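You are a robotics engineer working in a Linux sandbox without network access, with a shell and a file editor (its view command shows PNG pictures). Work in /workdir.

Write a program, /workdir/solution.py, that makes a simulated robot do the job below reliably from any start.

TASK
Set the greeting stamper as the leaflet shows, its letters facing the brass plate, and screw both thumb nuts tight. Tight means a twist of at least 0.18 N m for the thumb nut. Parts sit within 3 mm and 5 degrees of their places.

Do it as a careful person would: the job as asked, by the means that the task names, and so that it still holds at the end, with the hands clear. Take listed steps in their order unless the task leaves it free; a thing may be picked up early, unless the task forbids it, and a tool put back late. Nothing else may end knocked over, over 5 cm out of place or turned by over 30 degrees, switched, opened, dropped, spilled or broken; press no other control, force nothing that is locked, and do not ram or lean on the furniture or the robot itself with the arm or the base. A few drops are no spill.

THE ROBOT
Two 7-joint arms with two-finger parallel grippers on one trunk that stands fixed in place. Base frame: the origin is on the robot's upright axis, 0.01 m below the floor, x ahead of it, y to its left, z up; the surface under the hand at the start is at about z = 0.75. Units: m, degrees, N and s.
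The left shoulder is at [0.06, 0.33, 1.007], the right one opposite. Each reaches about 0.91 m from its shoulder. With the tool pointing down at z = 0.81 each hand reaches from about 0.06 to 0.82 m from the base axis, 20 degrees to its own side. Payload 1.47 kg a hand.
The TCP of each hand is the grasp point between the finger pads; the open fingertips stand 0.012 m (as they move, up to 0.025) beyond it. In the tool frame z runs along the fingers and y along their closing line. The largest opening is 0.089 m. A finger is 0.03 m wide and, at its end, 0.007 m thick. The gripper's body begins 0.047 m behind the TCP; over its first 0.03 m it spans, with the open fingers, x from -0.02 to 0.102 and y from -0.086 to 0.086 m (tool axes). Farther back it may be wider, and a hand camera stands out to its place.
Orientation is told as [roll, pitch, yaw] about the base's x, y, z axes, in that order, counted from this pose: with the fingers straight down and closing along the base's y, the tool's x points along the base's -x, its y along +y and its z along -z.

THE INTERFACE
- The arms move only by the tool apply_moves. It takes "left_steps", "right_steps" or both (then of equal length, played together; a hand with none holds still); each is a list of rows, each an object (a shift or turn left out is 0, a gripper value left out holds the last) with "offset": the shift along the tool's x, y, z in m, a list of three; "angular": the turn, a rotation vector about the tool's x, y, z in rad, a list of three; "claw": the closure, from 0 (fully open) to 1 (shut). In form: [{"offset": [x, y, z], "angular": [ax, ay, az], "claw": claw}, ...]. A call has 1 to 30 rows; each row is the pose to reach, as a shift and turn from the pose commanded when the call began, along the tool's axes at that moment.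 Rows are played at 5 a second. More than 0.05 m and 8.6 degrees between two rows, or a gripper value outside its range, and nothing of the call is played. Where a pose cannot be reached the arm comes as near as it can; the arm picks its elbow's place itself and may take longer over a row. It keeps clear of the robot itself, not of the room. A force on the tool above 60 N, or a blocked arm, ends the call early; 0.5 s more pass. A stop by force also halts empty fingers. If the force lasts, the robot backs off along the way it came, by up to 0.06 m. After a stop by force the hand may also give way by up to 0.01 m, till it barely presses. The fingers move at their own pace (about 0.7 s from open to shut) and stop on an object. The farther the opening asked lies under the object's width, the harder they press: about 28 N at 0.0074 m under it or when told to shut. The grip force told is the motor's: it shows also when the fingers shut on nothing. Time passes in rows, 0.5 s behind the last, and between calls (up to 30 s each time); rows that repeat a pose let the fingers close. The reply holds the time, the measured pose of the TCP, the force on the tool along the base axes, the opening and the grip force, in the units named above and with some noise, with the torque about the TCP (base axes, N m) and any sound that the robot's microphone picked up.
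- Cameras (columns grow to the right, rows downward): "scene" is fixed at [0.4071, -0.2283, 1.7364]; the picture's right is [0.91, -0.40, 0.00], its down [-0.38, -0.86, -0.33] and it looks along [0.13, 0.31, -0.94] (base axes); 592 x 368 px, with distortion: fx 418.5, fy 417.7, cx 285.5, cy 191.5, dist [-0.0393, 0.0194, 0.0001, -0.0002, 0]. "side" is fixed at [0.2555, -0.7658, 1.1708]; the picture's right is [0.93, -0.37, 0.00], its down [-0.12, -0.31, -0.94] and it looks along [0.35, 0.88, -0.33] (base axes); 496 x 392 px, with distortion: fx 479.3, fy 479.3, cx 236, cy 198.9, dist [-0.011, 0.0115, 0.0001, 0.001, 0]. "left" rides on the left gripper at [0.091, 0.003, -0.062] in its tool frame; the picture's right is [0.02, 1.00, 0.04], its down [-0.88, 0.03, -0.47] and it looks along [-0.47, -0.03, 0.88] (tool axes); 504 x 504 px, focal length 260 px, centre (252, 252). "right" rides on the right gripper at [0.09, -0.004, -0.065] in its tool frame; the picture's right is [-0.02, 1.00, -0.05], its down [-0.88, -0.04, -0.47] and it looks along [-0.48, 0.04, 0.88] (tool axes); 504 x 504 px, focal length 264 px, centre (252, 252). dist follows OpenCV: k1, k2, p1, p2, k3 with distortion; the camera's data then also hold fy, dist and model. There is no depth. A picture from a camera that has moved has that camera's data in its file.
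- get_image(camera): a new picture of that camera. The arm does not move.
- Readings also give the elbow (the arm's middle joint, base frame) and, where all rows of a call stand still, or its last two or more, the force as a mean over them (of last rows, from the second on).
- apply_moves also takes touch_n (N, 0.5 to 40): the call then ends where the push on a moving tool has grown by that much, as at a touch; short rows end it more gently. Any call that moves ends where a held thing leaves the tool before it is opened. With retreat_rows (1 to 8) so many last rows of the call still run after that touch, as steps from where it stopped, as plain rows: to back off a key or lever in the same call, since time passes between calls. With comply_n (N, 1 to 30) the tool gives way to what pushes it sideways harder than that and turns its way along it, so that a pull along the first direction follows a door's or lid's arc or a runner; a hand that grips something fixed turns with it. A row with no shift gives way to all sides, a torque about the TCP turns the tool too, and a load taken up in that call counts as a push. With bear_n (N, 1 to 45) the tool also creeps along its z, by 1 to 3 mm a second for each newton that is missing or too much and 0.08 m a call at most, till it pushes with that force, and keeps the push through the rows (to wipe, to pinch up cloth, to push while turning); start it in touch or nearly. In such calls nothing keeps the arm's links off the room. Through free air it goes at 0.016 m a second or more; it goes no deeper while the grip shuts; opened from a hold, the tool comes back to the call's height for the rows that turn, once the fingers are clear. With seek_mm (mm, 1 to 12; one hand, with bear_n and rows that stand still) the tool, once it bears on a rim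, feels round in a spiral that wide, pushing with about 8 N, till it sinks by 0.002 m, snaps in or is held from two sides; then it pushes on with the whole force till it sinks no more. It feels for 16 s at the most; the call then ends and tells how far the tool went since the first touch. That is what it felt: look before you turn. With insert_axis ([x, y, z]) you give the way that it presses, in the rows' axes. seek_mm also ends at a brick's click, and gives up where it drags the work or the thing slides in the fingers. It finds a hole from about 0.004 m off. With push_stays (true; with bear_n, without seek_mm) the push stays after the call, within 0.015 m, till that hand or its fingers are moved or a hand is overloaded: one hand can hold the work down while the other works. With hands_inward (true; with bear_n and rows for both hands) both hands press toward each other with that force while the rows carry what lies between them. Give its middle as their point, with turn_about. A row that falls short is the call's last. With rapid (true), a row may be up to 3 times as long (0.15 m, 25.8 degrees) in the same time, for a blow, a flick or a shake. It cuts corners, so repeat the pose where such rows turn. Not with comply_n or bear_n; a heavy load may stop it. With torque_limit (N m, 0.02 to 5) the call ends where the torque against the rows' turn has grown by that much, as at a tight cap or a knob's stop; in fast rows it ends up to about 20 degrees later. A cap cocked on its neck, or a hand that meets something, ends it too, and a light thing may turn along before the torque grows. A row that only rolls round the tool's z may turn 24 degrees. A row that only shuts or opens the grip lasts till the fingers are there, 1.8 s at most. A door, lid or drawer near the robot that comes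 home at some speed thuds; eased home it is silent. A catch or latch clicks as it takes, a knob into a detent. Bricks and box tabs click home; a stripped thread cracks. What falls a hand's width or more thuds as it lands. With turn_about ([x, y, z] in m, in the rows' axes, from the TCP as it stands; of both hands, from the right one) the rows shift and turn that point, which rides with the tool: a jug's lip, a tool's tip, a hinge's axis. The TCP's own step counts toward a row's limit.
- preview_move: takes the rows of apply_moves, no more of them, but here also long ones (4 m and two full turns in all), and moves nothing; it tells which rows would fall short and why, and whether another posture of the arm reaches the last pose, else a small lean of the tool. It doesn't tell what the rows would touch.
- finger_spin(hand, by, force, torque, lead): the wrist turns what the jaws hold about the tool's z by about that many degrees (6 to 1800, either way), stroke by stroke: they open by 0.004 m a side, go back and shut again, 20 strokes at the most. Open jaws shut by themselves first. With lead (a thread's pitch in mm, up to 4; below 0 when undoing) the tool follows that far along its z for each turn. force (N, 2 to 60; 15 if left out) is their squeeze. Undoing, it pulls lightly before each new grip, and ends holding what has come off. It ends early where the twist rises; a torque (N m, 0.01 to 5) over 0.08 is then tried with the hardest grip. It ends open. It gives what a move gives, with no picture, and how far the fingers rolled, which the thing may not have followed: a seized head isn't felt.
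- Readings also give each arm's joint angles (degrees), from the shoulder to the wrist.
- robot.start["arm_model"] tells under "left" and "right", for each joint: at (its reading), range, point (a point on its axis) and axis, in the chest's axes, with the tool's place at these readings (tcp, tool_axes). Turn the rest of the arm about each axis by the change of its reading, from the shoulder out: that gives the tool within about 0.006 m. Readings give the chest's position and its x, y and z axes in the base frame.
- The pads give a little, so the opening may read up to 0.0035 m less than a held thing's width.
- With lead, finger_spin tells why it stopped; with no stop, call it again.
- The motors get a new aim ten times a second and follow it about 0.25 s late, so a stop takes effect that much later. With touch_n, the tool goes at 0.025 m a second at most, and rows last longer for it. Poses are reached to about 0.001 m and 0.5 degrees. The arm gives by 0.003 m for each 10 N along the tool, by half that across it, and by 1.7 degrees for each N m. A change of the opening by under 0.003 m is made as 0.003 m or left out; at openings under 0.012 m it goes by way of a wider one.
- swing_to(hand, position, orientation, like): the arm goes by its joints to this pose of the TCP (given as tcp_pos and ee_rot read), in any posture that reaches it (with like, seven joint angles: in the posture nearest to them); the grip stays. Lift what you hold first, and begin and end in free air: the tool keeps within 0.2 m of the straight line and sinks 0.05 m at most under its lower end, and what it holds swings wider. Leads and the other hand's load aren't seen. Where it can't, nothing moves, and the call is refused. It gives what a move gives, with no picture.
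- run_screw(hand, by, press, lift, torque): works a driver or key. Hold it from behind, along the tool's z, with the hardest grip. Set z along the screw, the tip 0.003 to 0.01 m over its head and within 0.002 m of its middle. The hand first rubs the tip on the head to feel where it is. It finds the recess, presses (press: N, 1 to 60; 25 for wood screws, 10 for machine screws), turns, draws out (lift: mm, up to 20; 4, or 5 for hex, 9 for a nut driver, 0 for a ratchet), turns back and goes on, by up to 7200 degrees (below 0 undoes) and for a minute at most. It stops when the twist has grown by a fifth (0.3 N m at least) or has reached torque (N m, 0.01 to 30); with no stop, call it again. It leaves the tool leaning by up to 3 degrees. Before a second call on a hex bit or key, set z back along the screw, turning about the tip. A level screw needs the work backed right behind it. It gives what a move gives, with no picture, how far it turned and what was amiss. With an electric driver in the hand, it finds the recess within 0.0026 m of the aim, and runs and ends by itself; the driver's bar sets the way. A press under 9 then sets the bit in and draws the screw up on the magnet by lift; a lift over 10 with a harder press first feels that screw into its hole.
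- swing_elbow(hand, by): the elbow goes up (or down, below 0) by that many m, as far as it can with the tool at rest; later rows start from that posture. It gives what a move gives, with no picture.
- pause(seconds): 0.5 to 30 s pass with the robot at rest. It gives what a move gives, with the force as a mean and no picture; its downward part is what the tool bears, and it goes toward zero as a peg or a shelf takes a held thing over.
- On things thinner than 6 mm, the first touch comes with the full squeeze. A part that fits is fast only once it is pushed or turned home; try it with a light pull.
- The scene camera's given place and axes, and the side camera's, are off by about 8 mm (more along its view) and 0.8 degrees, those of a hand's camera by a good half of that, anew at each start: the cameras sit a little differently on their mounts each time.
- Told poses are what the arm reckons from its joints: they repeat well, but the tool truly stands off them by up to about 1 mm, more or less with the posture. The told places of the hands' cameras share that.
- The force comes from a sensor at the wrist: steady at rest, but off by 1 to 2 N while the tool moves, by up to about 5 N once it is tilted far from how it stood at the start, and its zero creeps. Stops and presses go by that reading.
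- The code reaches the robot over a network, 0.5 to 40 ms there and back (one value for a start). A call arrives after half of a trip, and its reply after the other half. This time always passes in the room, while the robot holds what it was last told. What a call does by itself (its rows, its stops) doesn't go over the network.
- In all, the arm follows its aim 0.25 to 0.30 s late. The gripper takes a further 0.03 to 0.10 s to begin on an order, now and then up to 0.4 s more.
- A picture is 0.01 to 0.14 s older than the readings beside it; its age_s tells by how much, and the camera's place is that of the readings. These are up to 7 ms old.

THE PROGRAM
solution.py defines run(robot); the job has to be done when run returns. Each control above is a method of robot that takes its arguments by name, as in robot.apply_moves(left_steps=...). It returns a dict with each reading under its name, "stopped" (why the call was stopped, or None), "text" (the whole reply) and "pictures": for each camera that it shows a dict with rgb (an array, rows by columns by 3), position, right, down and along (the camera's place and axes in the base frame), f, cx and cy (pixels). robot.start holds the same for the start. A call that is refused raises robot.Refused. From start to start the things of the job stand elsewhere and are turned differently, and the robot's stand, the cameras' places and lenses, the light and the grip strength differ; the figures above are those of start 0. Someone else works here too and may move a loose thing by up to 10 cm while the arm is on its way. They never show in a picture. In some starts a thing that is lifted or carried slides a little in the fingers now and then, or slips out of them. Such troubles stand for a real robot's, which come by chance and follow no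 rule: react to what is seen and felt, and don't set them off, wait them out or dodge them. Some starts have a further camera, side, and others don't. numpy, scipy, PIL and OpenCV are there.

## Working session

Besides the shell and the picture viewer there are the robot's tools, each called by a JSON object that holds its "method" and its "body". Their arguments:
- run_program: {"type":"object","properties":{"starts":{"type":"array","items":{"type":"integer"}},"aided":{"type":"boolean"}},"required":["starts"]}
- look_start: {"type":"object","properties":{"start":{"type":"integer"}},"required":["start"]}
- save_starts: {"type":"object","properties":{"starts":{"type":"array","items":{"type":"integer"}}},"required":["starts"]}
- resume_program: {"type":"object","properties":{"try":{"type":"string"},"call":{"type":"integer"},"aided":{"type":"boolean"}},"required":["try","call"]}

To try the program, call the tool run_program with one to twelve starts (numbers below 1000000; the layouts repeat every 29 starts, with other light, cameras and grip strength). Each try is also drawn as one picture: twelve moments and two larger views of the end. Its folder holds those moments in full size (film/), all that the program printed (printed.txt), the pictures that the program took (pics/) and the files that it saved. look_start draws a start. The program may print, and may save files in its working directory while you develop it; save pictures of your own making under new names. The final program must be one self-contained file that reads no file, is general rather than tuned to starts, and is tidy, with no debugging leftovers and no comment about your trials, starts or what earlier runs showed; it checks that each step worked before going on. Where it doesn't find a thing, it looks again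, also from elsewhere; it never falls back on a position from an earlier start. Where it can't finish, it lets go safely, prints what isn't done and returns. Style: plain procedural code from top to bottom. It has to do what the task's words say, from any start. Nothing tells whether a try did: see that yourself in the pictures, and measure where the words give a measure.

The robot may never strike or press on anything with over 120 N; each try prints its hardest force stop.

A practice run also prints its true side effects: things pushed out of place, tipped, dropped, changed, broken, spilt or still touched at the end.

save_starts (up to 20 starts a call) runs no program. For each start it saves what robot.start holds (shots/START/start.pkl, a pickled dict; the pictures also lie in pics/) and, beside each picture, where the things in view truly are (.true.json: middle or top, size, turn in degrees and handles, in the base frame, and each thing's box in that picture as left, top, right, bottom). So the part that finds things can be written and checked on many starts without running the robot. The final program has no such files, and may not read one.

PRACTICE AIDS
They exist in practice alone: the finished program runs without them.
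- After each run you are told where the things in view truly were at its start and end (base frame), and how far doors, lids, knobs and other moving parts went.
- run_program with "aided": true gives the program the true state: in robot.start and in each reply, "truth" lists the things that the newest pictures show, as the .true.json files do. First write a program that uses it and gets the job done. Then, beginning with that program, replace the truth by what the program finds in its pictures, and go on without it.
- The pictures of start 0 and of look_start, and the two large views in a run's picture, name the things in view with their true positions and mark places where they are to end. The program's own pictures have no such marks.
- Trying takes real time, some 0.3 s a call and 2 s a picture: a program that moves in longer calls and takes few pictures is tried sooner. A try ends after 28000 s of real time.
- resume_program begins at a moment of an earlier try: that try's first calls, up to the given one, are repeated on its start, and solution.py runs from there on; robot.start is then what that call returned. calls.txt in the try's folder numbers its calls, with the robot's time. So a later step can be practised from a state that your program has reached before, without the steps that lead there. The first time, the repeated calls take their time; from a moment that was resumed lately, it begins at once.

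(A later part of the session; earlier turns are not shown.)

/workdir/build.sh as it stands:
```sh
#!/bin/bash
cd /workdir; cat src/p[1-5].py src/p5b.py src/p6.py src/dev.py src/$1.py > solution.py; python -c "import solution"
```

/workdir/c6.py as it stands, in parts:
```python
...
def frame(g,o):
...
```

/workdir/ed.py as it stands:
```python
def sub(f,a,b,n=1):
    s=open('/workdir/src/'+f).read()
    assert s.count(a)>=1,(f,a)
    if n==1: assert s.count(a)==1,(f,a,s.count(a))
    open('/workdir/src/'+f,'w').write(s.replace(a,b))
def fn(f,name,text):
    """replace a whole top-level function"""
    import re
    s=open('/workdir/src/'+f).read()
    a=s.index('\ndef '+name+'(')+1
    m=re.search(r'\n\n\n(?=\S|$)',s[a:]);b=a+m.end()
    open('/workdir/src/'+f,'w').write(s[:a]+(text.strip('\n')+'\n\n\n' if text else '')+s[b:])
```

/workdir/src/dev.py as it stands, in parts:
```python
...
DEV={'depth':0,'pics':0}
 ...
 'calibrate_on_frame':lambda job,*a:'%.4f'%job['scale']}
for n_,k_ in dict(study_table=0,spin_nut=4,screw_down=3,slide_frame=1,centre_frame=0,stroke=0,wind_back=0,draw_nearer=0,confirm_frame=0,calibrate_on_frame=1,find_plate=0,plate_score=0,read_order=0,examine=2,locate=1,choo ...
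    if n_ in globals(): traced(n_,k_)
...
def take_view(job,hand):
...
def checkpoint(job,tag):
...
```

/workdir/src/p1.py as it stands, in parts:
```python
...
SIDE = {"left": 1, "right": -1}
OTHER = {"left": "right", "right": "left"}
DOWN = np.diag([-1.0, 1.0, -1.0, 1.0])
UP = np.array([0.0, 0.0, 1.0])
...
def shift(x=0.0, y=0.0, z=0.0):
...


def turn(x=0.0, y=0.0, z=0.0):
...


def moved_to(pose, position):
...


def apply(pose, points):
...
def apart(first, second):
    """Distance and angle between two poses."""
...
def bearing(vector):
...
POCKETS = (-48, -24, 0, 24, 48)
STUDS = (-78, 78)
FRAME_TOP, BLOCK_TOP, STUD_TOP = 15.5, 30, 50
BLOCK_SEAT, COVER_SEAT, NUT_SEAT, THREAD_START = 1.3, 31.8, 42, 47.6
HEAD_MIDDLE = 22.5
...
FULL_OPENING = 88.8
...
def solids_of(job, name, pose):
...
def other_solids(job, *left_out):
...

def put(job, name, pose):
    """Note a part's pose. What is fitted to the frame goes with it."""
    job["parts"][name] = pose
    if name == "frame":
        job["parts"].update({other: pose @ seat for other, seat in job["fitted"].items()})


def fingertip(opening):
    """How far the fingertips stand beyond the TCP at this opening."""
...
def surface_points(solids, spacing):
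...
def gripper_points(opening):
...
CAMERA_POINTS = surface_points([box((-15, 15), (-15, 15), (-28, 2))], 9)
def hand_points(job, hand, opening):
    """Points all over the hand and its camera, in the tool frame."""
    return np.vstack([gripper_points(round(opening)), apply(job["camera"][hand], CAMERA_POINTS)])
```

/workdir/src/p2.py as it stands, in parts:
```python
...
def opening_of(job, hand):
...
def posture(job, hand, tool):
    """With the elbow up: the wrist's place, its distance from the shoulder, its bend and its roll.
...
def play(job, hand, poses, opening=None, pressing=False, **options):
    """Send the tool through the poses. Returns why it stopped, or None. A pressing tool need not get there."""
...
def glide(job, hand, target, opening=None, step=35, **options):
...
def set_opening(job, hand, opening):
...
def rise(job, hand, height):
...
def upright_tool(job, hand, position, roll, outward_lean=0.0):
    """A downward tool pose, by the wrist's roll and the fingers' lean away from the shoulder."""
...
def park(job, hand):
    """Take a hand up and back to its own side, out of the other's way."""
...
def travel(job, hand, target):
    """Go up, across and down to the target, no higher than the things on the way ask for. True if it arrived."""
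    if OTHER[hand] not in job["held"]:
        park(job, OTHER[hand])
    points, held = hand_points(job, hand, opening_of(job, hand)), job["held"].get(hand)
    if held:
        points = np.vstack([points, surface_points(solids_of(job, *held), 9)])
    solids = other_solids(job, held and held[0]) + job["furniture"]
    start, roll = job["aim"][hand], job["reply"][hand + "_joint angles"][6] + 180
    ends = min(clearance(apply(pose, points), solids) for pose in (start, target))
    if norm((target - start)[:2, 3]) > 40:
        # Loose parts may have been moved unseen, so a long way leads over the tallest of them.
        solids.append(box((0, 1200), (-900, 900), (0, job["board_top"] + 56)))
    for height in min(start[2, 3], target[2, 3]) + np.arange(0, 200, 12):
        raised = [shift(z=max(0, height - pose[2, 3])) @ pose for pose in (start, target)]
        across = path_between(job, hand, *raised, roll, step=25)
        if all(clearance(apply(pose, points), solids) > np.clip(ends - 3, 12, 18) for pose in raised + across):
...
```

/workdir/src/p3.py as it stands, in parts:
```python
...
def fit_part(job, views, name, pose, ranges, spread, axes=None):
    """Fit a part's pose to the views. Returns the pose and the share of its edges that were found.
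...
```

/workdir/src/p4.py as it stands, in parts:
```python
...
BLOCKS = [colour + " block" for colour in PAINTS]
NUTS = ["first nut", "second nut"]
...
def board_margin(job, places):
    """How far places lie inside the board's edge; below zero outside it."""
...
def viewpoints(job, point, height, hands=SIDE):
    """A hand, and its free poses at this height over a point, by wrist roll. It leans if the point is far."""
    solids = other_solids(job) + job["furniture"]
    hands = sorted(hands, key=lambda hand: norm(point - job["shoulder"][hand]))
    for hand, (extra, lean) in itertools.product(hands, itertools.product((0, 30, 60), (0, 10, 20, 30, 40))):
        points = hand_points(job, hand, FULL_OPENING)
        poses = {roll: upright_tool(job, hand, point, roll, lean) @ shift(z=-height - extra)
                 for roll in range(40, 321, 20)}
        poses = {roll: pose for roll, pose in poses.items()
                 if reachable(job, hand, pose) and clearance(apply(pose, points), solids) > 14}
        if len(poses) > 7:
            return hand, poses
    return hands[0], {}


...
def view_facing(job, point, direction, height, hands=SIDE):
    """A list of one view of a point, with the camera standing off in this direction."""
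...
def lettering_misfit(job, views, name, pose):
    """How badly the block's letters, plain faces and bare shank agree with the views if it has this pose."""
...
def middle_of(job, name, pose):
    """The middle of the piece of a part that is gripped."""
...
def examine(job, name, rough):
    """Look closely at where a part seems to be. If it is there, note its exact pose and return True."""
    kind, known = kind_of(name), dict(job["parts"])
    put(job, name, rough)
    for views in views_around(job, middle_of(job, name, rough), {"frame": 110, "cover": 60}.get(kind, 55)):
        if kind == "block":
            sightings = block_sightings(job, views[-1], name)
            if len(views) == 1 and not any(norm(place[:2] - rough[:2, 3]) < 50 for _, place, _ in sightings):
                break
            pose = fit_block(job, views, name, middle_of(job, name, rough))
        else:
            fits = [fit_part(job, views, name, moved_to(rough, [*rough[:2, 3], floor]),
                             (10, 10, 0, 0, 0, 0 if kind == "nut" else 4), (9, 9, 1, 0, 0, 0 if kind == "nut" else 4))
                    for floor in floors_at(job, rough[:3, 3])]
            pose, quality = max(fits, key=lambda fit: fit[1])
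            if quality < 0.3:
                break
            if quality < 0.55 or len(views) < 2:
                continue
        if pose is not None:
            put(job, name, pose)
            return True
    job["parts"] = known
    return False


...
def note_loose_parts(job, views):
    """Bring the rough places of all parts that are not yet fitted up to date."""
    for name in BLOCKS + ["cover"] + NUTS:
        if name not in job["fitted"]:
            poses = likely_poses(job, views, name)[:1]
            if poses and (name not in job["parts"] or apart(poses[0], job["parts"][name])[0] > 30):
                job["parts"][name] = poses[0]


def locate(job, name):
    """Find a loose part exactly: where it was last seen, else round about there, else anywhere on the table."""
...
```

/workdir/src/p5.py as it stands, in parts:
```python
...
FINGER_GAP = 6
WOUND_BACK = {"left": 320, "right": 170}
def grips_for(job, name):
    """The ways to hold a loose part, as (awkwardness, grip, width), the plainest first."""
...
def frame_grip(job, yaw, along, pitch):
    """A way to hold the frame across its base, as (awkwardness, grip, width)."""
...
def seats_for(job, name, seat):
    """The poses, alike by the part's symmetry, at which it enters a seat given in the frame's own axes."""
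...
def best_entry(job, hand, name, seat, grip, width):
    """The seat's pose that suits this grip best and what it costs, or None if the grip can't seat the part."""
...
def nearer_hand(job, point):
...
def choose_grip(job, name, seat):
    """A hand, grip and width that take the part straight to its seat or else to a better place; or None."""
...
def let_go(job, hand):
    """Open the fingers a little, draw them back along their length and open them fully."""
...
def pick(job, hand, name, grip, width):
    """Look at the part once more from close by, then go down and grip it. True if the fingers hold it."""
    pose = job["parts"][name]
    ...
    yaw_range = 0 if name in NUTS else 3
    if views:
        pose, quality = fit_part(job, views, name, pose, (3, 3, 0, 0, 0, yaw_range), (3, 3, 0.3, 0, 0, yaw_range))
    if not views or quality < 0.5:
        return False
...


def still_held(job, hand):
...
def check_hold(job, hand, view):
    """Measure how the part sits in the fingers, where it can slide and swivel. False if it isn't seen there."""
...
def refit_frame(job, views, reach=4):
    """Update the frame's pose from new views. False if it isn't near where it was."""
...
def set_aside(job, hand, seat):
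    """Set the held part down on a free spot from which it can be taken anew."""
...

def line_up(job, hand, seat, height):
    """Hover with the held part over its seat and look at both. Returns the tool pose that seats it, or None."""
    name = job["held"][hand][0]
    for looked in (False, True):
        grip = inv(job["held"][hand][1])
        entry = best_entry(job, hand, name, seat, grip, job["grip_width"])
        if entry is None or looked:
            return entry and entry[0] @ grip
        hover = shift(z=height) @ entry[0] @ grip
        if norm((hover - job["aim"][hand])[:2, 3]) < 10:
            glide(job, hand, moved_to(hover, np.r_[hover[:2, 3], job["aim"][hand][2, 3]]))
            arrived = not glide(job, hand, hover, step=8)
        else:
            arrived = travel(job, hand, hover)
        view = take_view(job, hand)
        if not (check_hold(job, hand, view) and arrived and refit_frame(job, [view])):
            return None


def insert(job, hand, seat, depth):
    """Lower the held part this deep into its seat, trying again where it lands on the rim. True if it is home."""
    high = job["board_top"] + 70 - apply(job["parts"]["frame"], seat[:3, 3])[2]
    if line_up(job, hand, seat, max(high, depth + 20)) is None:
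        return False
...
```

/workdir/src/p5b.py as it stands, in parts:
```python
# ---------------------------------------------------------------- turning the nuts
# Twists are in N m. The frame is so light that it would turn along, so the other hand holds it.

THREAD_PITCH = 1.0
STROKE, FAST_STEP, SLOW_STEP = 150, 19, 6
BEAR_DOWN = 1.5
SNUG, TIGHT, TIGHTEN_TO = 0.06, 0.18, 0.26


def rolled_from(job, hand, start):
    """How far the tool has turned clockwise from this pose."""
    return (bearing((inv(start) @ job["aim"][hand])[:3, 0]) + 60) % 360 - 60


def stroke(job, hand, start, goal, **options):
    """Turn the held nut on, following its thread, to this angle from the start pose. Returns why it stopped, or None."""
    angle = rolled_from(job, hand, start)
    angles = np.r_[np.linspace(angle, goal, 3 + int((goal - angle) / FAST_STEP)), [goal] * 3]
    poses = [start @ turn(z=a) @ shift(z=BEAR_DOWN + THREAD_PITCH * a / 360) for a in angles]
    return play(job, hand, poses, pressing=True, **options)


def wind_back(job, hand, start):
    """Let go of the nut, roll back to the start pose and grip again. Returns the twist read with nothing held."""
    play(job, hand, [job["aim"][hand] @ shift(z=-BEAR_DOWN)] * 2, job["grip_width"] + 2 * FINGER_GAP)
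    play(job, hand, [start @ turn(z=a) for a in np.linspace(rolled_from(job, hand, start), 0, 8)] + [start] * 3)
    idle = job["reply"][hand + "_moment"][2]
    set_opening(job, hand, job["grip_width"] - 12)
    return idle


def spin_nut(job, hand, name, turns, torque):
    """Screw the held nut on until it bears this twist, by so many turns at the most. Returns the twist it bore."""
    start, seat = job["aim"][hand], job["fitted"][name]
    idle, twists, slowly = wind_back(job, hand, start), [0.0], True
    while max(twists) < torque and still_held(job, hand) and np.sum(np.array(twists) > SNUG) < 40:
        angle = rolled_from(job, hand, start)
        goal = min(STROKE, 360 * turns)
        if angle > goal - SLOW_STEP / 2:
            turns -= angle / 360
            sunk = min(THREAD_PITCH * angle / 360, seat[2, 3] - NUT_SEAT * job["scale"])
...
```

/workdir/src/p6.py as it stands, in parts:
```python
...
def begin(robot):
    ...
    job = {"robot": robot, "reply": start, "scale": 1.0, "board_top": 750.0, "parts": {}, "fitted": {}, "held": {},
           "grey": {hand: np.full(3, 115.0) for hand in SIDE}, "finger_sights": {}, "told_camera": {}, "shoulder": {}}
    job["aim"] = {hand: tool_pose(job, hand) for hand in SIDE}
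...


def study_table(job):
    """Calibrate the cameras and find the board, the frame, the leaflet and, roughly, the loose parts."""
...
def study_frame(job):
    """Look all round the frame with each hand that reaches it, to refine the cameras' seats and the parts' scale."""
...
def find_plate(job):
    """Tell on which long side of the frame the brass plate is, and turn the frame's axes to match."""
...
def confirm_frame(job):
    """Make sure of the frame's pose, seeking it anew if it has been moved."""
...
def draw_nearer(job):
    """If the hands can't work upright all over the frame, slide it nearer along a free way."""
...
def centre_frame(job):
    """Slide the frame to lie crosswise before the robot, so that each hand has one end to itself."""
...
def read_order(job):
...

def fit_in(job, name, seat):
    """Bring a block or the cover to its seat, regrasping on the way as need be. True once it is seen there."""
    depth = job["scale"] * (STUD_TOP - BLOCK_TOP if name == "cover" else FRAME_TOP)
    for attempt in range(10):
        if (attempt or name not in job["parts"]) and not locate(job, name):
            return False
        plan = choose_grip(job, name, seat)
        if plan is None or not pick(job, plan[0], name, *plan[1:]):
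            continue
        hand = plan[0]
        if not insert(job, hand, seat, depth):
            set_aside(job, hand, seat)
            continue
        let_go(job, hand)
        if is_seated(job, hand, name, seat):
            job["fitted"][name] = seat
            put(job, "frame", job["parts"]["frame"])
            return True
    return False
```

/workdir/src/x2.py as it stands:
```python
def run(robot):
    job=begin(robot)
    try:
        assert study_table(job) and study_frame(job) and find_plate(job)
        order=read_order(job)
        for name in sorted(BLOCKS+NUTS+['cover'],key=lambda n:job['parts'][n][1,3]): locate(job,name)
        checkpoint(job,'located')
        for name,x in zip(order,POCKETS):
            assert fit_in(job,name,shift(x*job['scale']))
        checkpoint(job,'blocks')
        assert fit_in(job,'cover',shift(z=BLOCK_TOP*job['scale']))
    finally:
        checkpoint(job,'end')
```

View /workdir/runs/021_start7/film.png

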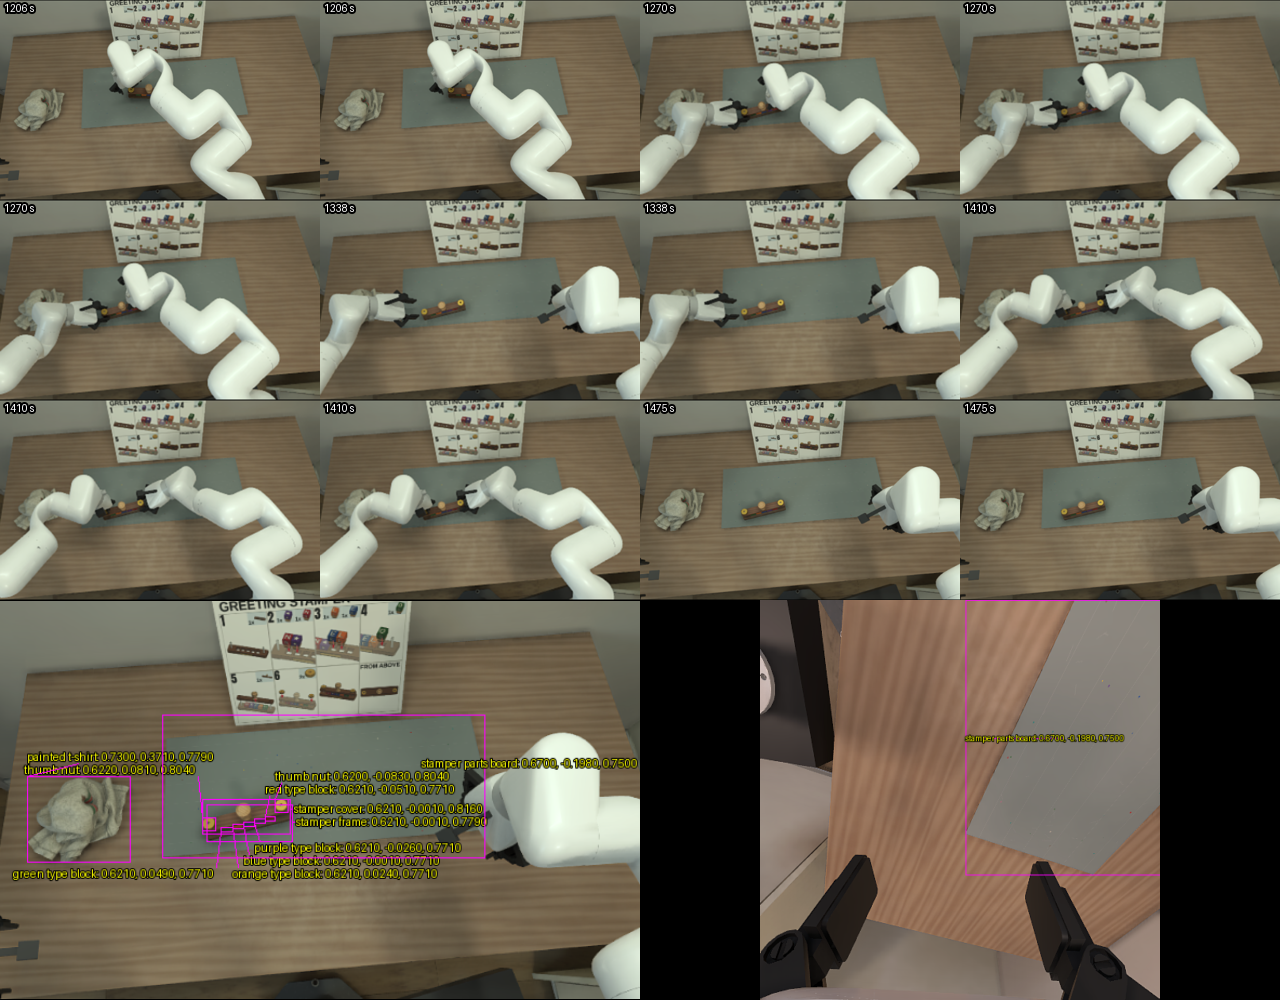

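```bash
cd /workdir
python - <<'E'
from ed import *
sub('p1.py','1.3, 31.8, 42, 47.6','1.3, 31.8, 42.1, 47.6')
fn('p1.py','put','''
def put(job, name, pose):
    """Note a part's pose. The frame stands level, and what is fitted to it goes with it."""
    if name == "frame":
        pose = shift(*pose[:3, 3]) @ turn(z=bearing(pose[:3, 0]))
        job["parts"].update({other: pose @ seat for other, seat in job["fitted"].items()})
    job["parts"][name] = pose
''')
sub('p1.py','''    return np.vstack([gripper_points(round(opening)), apply(job["camera"][hand], CAMERA_POINTS)])
''','''    return np.vstack([gripper_points(round(opening)), apply(job["camera"][hand], CAMERA_POINTS)])


def held_by(job, hand):
    return job["held"][hand][0] if hand in job["held"] else None


def laden_points(job, hand):
    """Points all over the hand as it is now and over what it holds, in the tool frame."""
    load = [surface_points(solids_of(job, *job["held"][hand]), 9)] if hand in job["held"] else []
    return np.vstack([hand_points(job, hand, opening_of(job, hand))] + load)
''')
sub('p2.py','''    if OTHER[hand] not in job["held"]:
        park(job, OTHER[hand])
    points, held = hand_points(job, hand, opening_of(job, hand)), job["held"].get(hand)
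    if held:
        points = np.vstack([points, surface_points(solids_of(job, *held), 9)])
    solids = other_solids(job, held and held[0]) + job["furniture"]
''','''    if held_by(job, OTHER[hand]) != "frame":
        park(job, OTHER[hand])
    points, solids = laden_points(job, hand), other_solids(job, held_by(job, hand)) + job["furniture"]
''')
sub('p4.py','''    solids = other_solids(job) + job["furniture"]
    hands = sorted(hands, key=lambda hand: norm(point - job["shoulder"][hand]))
    for hand, (extra, lean) in itertools.product(hands, itertools.product((0, 30, 60), (0, 10, 20, 30, 40))):
        points = hand_points(job, hand, FULL_OPENING)
''','''    hands = sorted(hands, key=lambda hand: norm(point - job["shoulder"][hand]))
    for hand, (extra, lean) in itertools.product(hands, itertools.product((0, 30, 60), (0, 10, 20, 30, 40))):
        points, solids = laden_points(job, hand), other_solids(job, held_by(job, hand)) + job["furniture"]
''')
sub('p4.py','''            put(job, name, pose)
            return True
    job["parts"] = known''','''            put(job, name, pose)
            job["examined"].add(name)
            return True
    job["parts"] = known''')
sub('p4.py','''                job["parts"][name] = poses[0]
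''','''                job["parts"][name] = poses[0]
                job["examined"].discard(name)
''')
fn('p4.py','floors_at','''
def floors_at(job, name, place):
    """The heights at which a part may stand there: on the board, on the table beside it or on the frame."""
    margin = board_margin(job, place)
    levels = [0] * int(margin > -15) + [-6] * int(margin < 10)
    if name != "frame" and (np.abs(apply(inv(job["parts"]["frame"]), place)[:2]) < (105, 28)).all():
        levels += [FRAME_TOP, COVER_SEAT, NUT_SEAT, THREAD_START]
    return job["board_top"] + job["scale"] * np.array(levels)
''')
sub('p4.py','floors_at(job, rough[:3, 3])','floors_at(job, name, rough[:3, 3])')
sub('p5.py','if not views or quality < 0.5:','if not views or quality < 0.42:')
fn('p5.py','line_up','''
def line_up(job, hand, seat, height):
    """Hover with the held part over its seat and look at both. Returns the tool pose that seats it, or None."""
    name, looked = held_by(job, hand), False
    for _ in range(4):
        grip = inv(job["held"][hand][1])
        entry = best_entry(job, hand, name, seat, grip, job["grip_width"])
        if entry is None or looked:
            return entry and entry[0] @ grip
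        hover = shift(z=height) @ entry[0] @ grip
        if norm((hover - job["aim"][hand])[:2, 3]) < 10 and hover[2, 3] < job["aim"][hand][2, 3] + 3:
            glide(job, hand, moved_to(hover, np.r_[hover[:2, 3], job["aim"][hand][2, 3]]))
            arrived = not glide(job, hand, hover, step=8)
        else:
            arrived = travel(job, hand, hover)
        view = take_view(job, hand)
        if not (check_hold(job, hand, view) and arrived):
            break
        looked = refit_frame(job, [view])
        if not looked and not confirm_frame(job):
            break
    return None
''')
fn('p5.py','is_seated','''
def is_seated(job, name, seat, hands=SIDE):
    """Look from the plate's side whether the part sits in its seat, and a block with its letter to the front."""
    pose = job["parts"][name]
    if apart(pose, job["parts"]["frame"] @ seat)[0] > 8:
        return False
    views = view_facing(job, middle_of(job, name, pose), -job["parts"]["frame"][:3, 1], 75, hands)
    if not views or not refit_frame(job, views):
        return False
    wanted = min(seats_for(job, name, seat), key=lambda other: apart(other, pose)[1])
    pose, quality = fit_part(job, views, name, wanted, (0,) * 6, (1, 0.3, 2, 1, 1, 1))
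    distance, angle = apart(pose, wanted)
    faces_front = name not in BLOCKS or (lettering_misfit(job, views, name, pose)
                                         < lettering_misfit(job, views, name, pose @ turn(z=180)))
    return quality > 0.45 and distance < 2 and angle < 4 and faces_front
''')
open('src/p5b.py','w').write('''# ---------------------------------------------------------------- turning the nuts
# Twists are in N m. The frame is so light that it would turn along, so the other hand holds it.

THREAD_PITCH = 1.0
STROKE, FAST_STEP, SLOW_STEP = 150, 19, 6
BEAR_DOWN = 1.5
SNUG, TIGHT, TIGHTEN_TO = 0.06, 0.18, 0.25


def rolled_from(job, hand, start):
    """How far the tool has turned clockwise from this pose."""
    return (bearing((inv(start) @ job["aim"][hand])[:3, 0]) + 60) % 360 - 60


def stroke(job, hand, start, goal, rests=0, **options):
    """Turn the held nut on, following its thread, to this angle from the start pose. Returns why it stopped, or None."""
    angle = rolled_from(job, hand, start)
    angles = np.r_[np.linspace(angle, goal, 2 + int(abs(goal - angle) / FAST_STEP))[1:], [goal] * rests]
    poses = [start @ turn(z=a) @ shift(z=BEAR_DOWN + THREAD_PITCH * a / 360) for a in angles]
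    return play(job, hand, poses, pressing=True, **options)


def start_thread(job, hand, seat):
    """Give a nut that was just set on its stud a first twist, so that it stays on. Returns its seat."""
    start = job["aim"][hand]
    room = 150 + SIDE[hand] * (posture(job, hand, start)[3] - 180)
    stroke(job, hand, start, min(STROKE, room), torque_limit=0.15)
    play(job, hand, [job["aim"][hand] @ shift(z=-BEAR_DOWN)])
    return shift(z=-THREAD_PITCH * rolled_from(job, hand, start) / 360) @ seat


def wind_back(job, hand, start):
    """Let go of the nut, roll back to the start pose and grip again. Returns the twist read with nothing held."""
    play(job, hand, [job["aim"][hand] @ shift(z=-BEAR_DOWN)] * 2, job["grip_width"] + 2 * FINGER_GAP)
    play(job, hand, [start @ turn(z=a) for a in np.linspace(rolled_from(job, hand, start), 0, 9)[1:]] + [start] * 2)
    idle = job["reply"][hand + "_moment"][2]
    set_opening(job, hand, job["grip_width"] - 12)
    return idle


def turns_left(job, name):
    """How many turns the nut still stands above the level cover, reckoned from the turns that it has had."""
    return (job["fitted"][name][2, 3] - NUT_SEAT * job["scale"]) / THREAD_PITCH


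def spin_nut(job, hand, name, turns):
    """Screw the held nut on until it is tight, by so many turns at the most. Returns the twist and the angle reached.

    Once it is snug it goes on in small steps, and the twist is read at rest after each.
    """
    start, turned, twists, finished = job["aim"][hand], 0.0, [0.0] * 3, False
    while not finished and turned < 360 * turns - 2 * SLOW_STEP:
        idle, goal = wind_back(job, hand, start), min(STROKE, 360 * turns - turned)
        while not finished and rolled_from(job, hand, start) < goal - SLOW_STEP:
            if np.mean(twists[-2:]) < SNUG:
                stroke(job, hand, start, goal - SLOW_STEP, torque_limit=0.12)
            blocked = stroke(job, hand, start, rolled_from(job, hand, start) + SLOW_STEP, rests=3)
            twists.append(job["reply"][hand + "_moment"][2] - idle)
            slipping = np.sum(np.array(twists) > 0.14) > 30
            finished = blocked or slipping or not still_held(job, hand) or np.mean(twists[-3:]) >= TIGHTEN_TO
        angle = rolled_from(job, hand, start)
        sinking = shift(z=-THREAD_PITCH * min(angle / 360, turns_left(job, name)))
        start, job["fitted"][name], turned = sinking @ start, sinking @ job["fitted"][name], turned + angle
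    return max(np.mean(twists[-3:]), np.mean(twists[-10:])), turned


def screw_down(job, name, turns):
    """Hold the frame's far end with one hand and screw the nut on with the other. Returns the twist and the angle."""
    hand, result = nearer_hand(job, job["parts"][name][:3, 3]), (0.0, 0.0)
    _, grip, width = frame_grip(job, 180 * (job["fitted"][name][0, 3] > 0), 76, 45)
    if not pick(job, OTHER[hand], "frame", grip, width):
        confirm_frame(job)
        return result
    pose, (_, grip, width) = job["parts"][name], grips_for(job, name)[0]
    tool = upright_tool(job, hand, apply(pose, grip[:3, 3]) + UP, WOUND_BACK[hand])
    if pick(job, hand, name, inv(pose) @ tool, width):
        result = spin_nut(job, hand, name, turns)
        let_go(job, hand)
    park(job, hand)
    let_go(job, OTHER[hand])
    return result


''')
sub('p6.py','''"shoulder": {}}''','''"shoulder": {},
           "examined": set(), "twists": {}}''')
fn('p6.py','fit_in','''
def fit_in(job, name, seat):
    """Bring a part to its seat, regrasping on the way as need be. True once it is seen there."""
    rim = FRAME_TOP + BLOCK_SEAT if name in BLOCKS else STUD_TOP
    depth, reached = rim * job["scale"] - seat[2, 3], seat
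    for _ in range(10):
        if name not in job["examined"] and not locate(job, name):
            return False
        if is_seated(job, name, reached):
            break
        job["examined"].discard(name)
        plan = choose_grip(job, name, seat) if draw_nearer(job) else None
        if plan is None or not pick(job, plan[0], name, *plan[1:]):
            continue
        hand = plan[0]
        rise(job, hand, 25)
        if not insert(job, hand, seat, depth):
            set_aside(job, hand, seat)
            continue
        reached = start_thread(job, hand, seat) if name in NUTS else seat
        let_go(job, hand)
        if is_seated(job, name, reached, [hand]):
            break
        confirm_frame(job)
    else:
        return False
    job["fitted"][name] = reached
    put(job, "frame", job["parts"]["frame"])
    return True


def tighten_nuts(job):
    """Tighten the nuts in turn until both hold. One alone would tip the cover up, so the first stops just short at first."""
    for _ in range(3):
        if turns_left(job, NUTS[0]) > 0.6 and centre_frame(job):
            screw_down(job, NUTS[0], turns_left(job, NUTS[0]) - 0.5)
    for name in NUTS[::-1] * 4:
        if centre_frame(job):
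            job["twists"][name], angle = screw_down(job, name, turns_left(job, name) + 3)
            if angle < 60 and all(job["twists"].get(nut, 0) >= TIGHT for nut in NUTS):
                return True
    return False


def assemble(job):
    """Do the job step by step. Returns what could not be done, or None."""
    if not any(study_table(job) and study_frame(job) and find_plate(job) for _ in range(3)):
        return "the frame and its brass plate were not found"
    order = read_order(job)
    if not order:
        return "the leaflet could not be read"
    for name in sorted(set(job["parts"]) - {"frame"}, key=lambda name: job["parts"][name][1, 3]):
        locate(job, name)
    seats = [(x, 0, BLOCK_SEAT) for x in POCKETS] + [(0, 0, COVER_SEAT)]
    for name, seat in zip(order + ["cover"], seats):
        if not fit_in(job, name, shift(*np.array(seat) * job["scale"])):
            return f"the {name} is not in its place"
    nuts = sorted(NUTS, key=lambda name: job["parts"].get(name, DOWN)[1, 3] * job["parts"]["frame"][1, 0])
    for name, x in zip(nuts, STUDS):
        if not fit_in(job, name, shift(x * job["scale"], 0, THREAD_START * job["scale"])):
            return f"the {name} is not on its stud"
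    if not tighten_nuts(job):
        return "the nuts are not both tight"
    for name in NUTS:
        if not is_seated(job, name, shift(job["fitted"][name][0, 3], 0, NUT_SEAT * job["scale"])):
            return f"the {name} was not seen to sit on the cover"
    return None


def run(robot):
    job = begin(robot)
    try:
        undone = assemble(job)
    except robot.Refused as refusal:
        undone = f"a move was refused ({refusal})"
    for hand in sorted(SIDE, key=lambda hand: held_by(job, hand) == "frame"):
        if held_by(job, hand) in ("frame", *job["fitted"]):
            let_go(job, hand)
        elif held_by(job, hand):
            set_aside(job, hand, np.eye(4))
        park(job, hand)
    if undone:
        print(f"Not done: {undone}. In place: {', '.join(job['fitted']) or 'nothing'}.")
    else:
        print("The stamper is set. The nuts bore {:.2f} and {:.2f} N m.".format(*job["twists"].values()))
''')
sub('dev.py','spin_nut=4,screw_down=3,slide_frame=1,centre_frame=0,stroke=0,wind_back=0,draw_nearer=0,','spin_nut=3,screw_down=2,slide_frame=1,')
open('src/x2.py','w').write('''_run=run;_begin=begin;_fit=fit_in;_stroke=stroke
def begin(robot):
    DEV['job']=_begin(robot);return DEV['job']
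def fit_in(job,name,seat):
    checkpoint(job,name.split()[0]);return _fit(job,name,seat)
_tn=tighten_nuts
def tighten_nuts(job):
    checkpoint(job,'nuts');return _tn(job)
def stroke(job,hand,start,goal,rests=0,**o):
    r=_stroke(job,hand,start,goal,rests,**o)
    if rests: print('~%.0f:%.2f(%.0f)'%(goal,job['reply'][hand+'_moment'][2],job['reply'][hand+'_force'][2]),end=' ')
    return r
def run(robot):
    try: _run(robot)
    finally: checkpoint(DEV['job'],'end')
''')
E
./build.sh x2
```

```text
(no output)
```

```bash
cd /workdir && python - <<'E'
from ed import *
sub('p6.py','''        plan = choose_grip(job, name, seat) if draw_nearer(job) else None
''','''        draw_nearer(job)
        plan = choose_grip(job, name, seat)
''')
sub('x2.py','_tn=tighten_nuts','''_ro=read_order
def read_order(job):
    job['order']=job.get('order') or _ro(job);return job['order']
_tn=tighten_nuts''')
E
./build.sh x2
```

```text
(no output)
```

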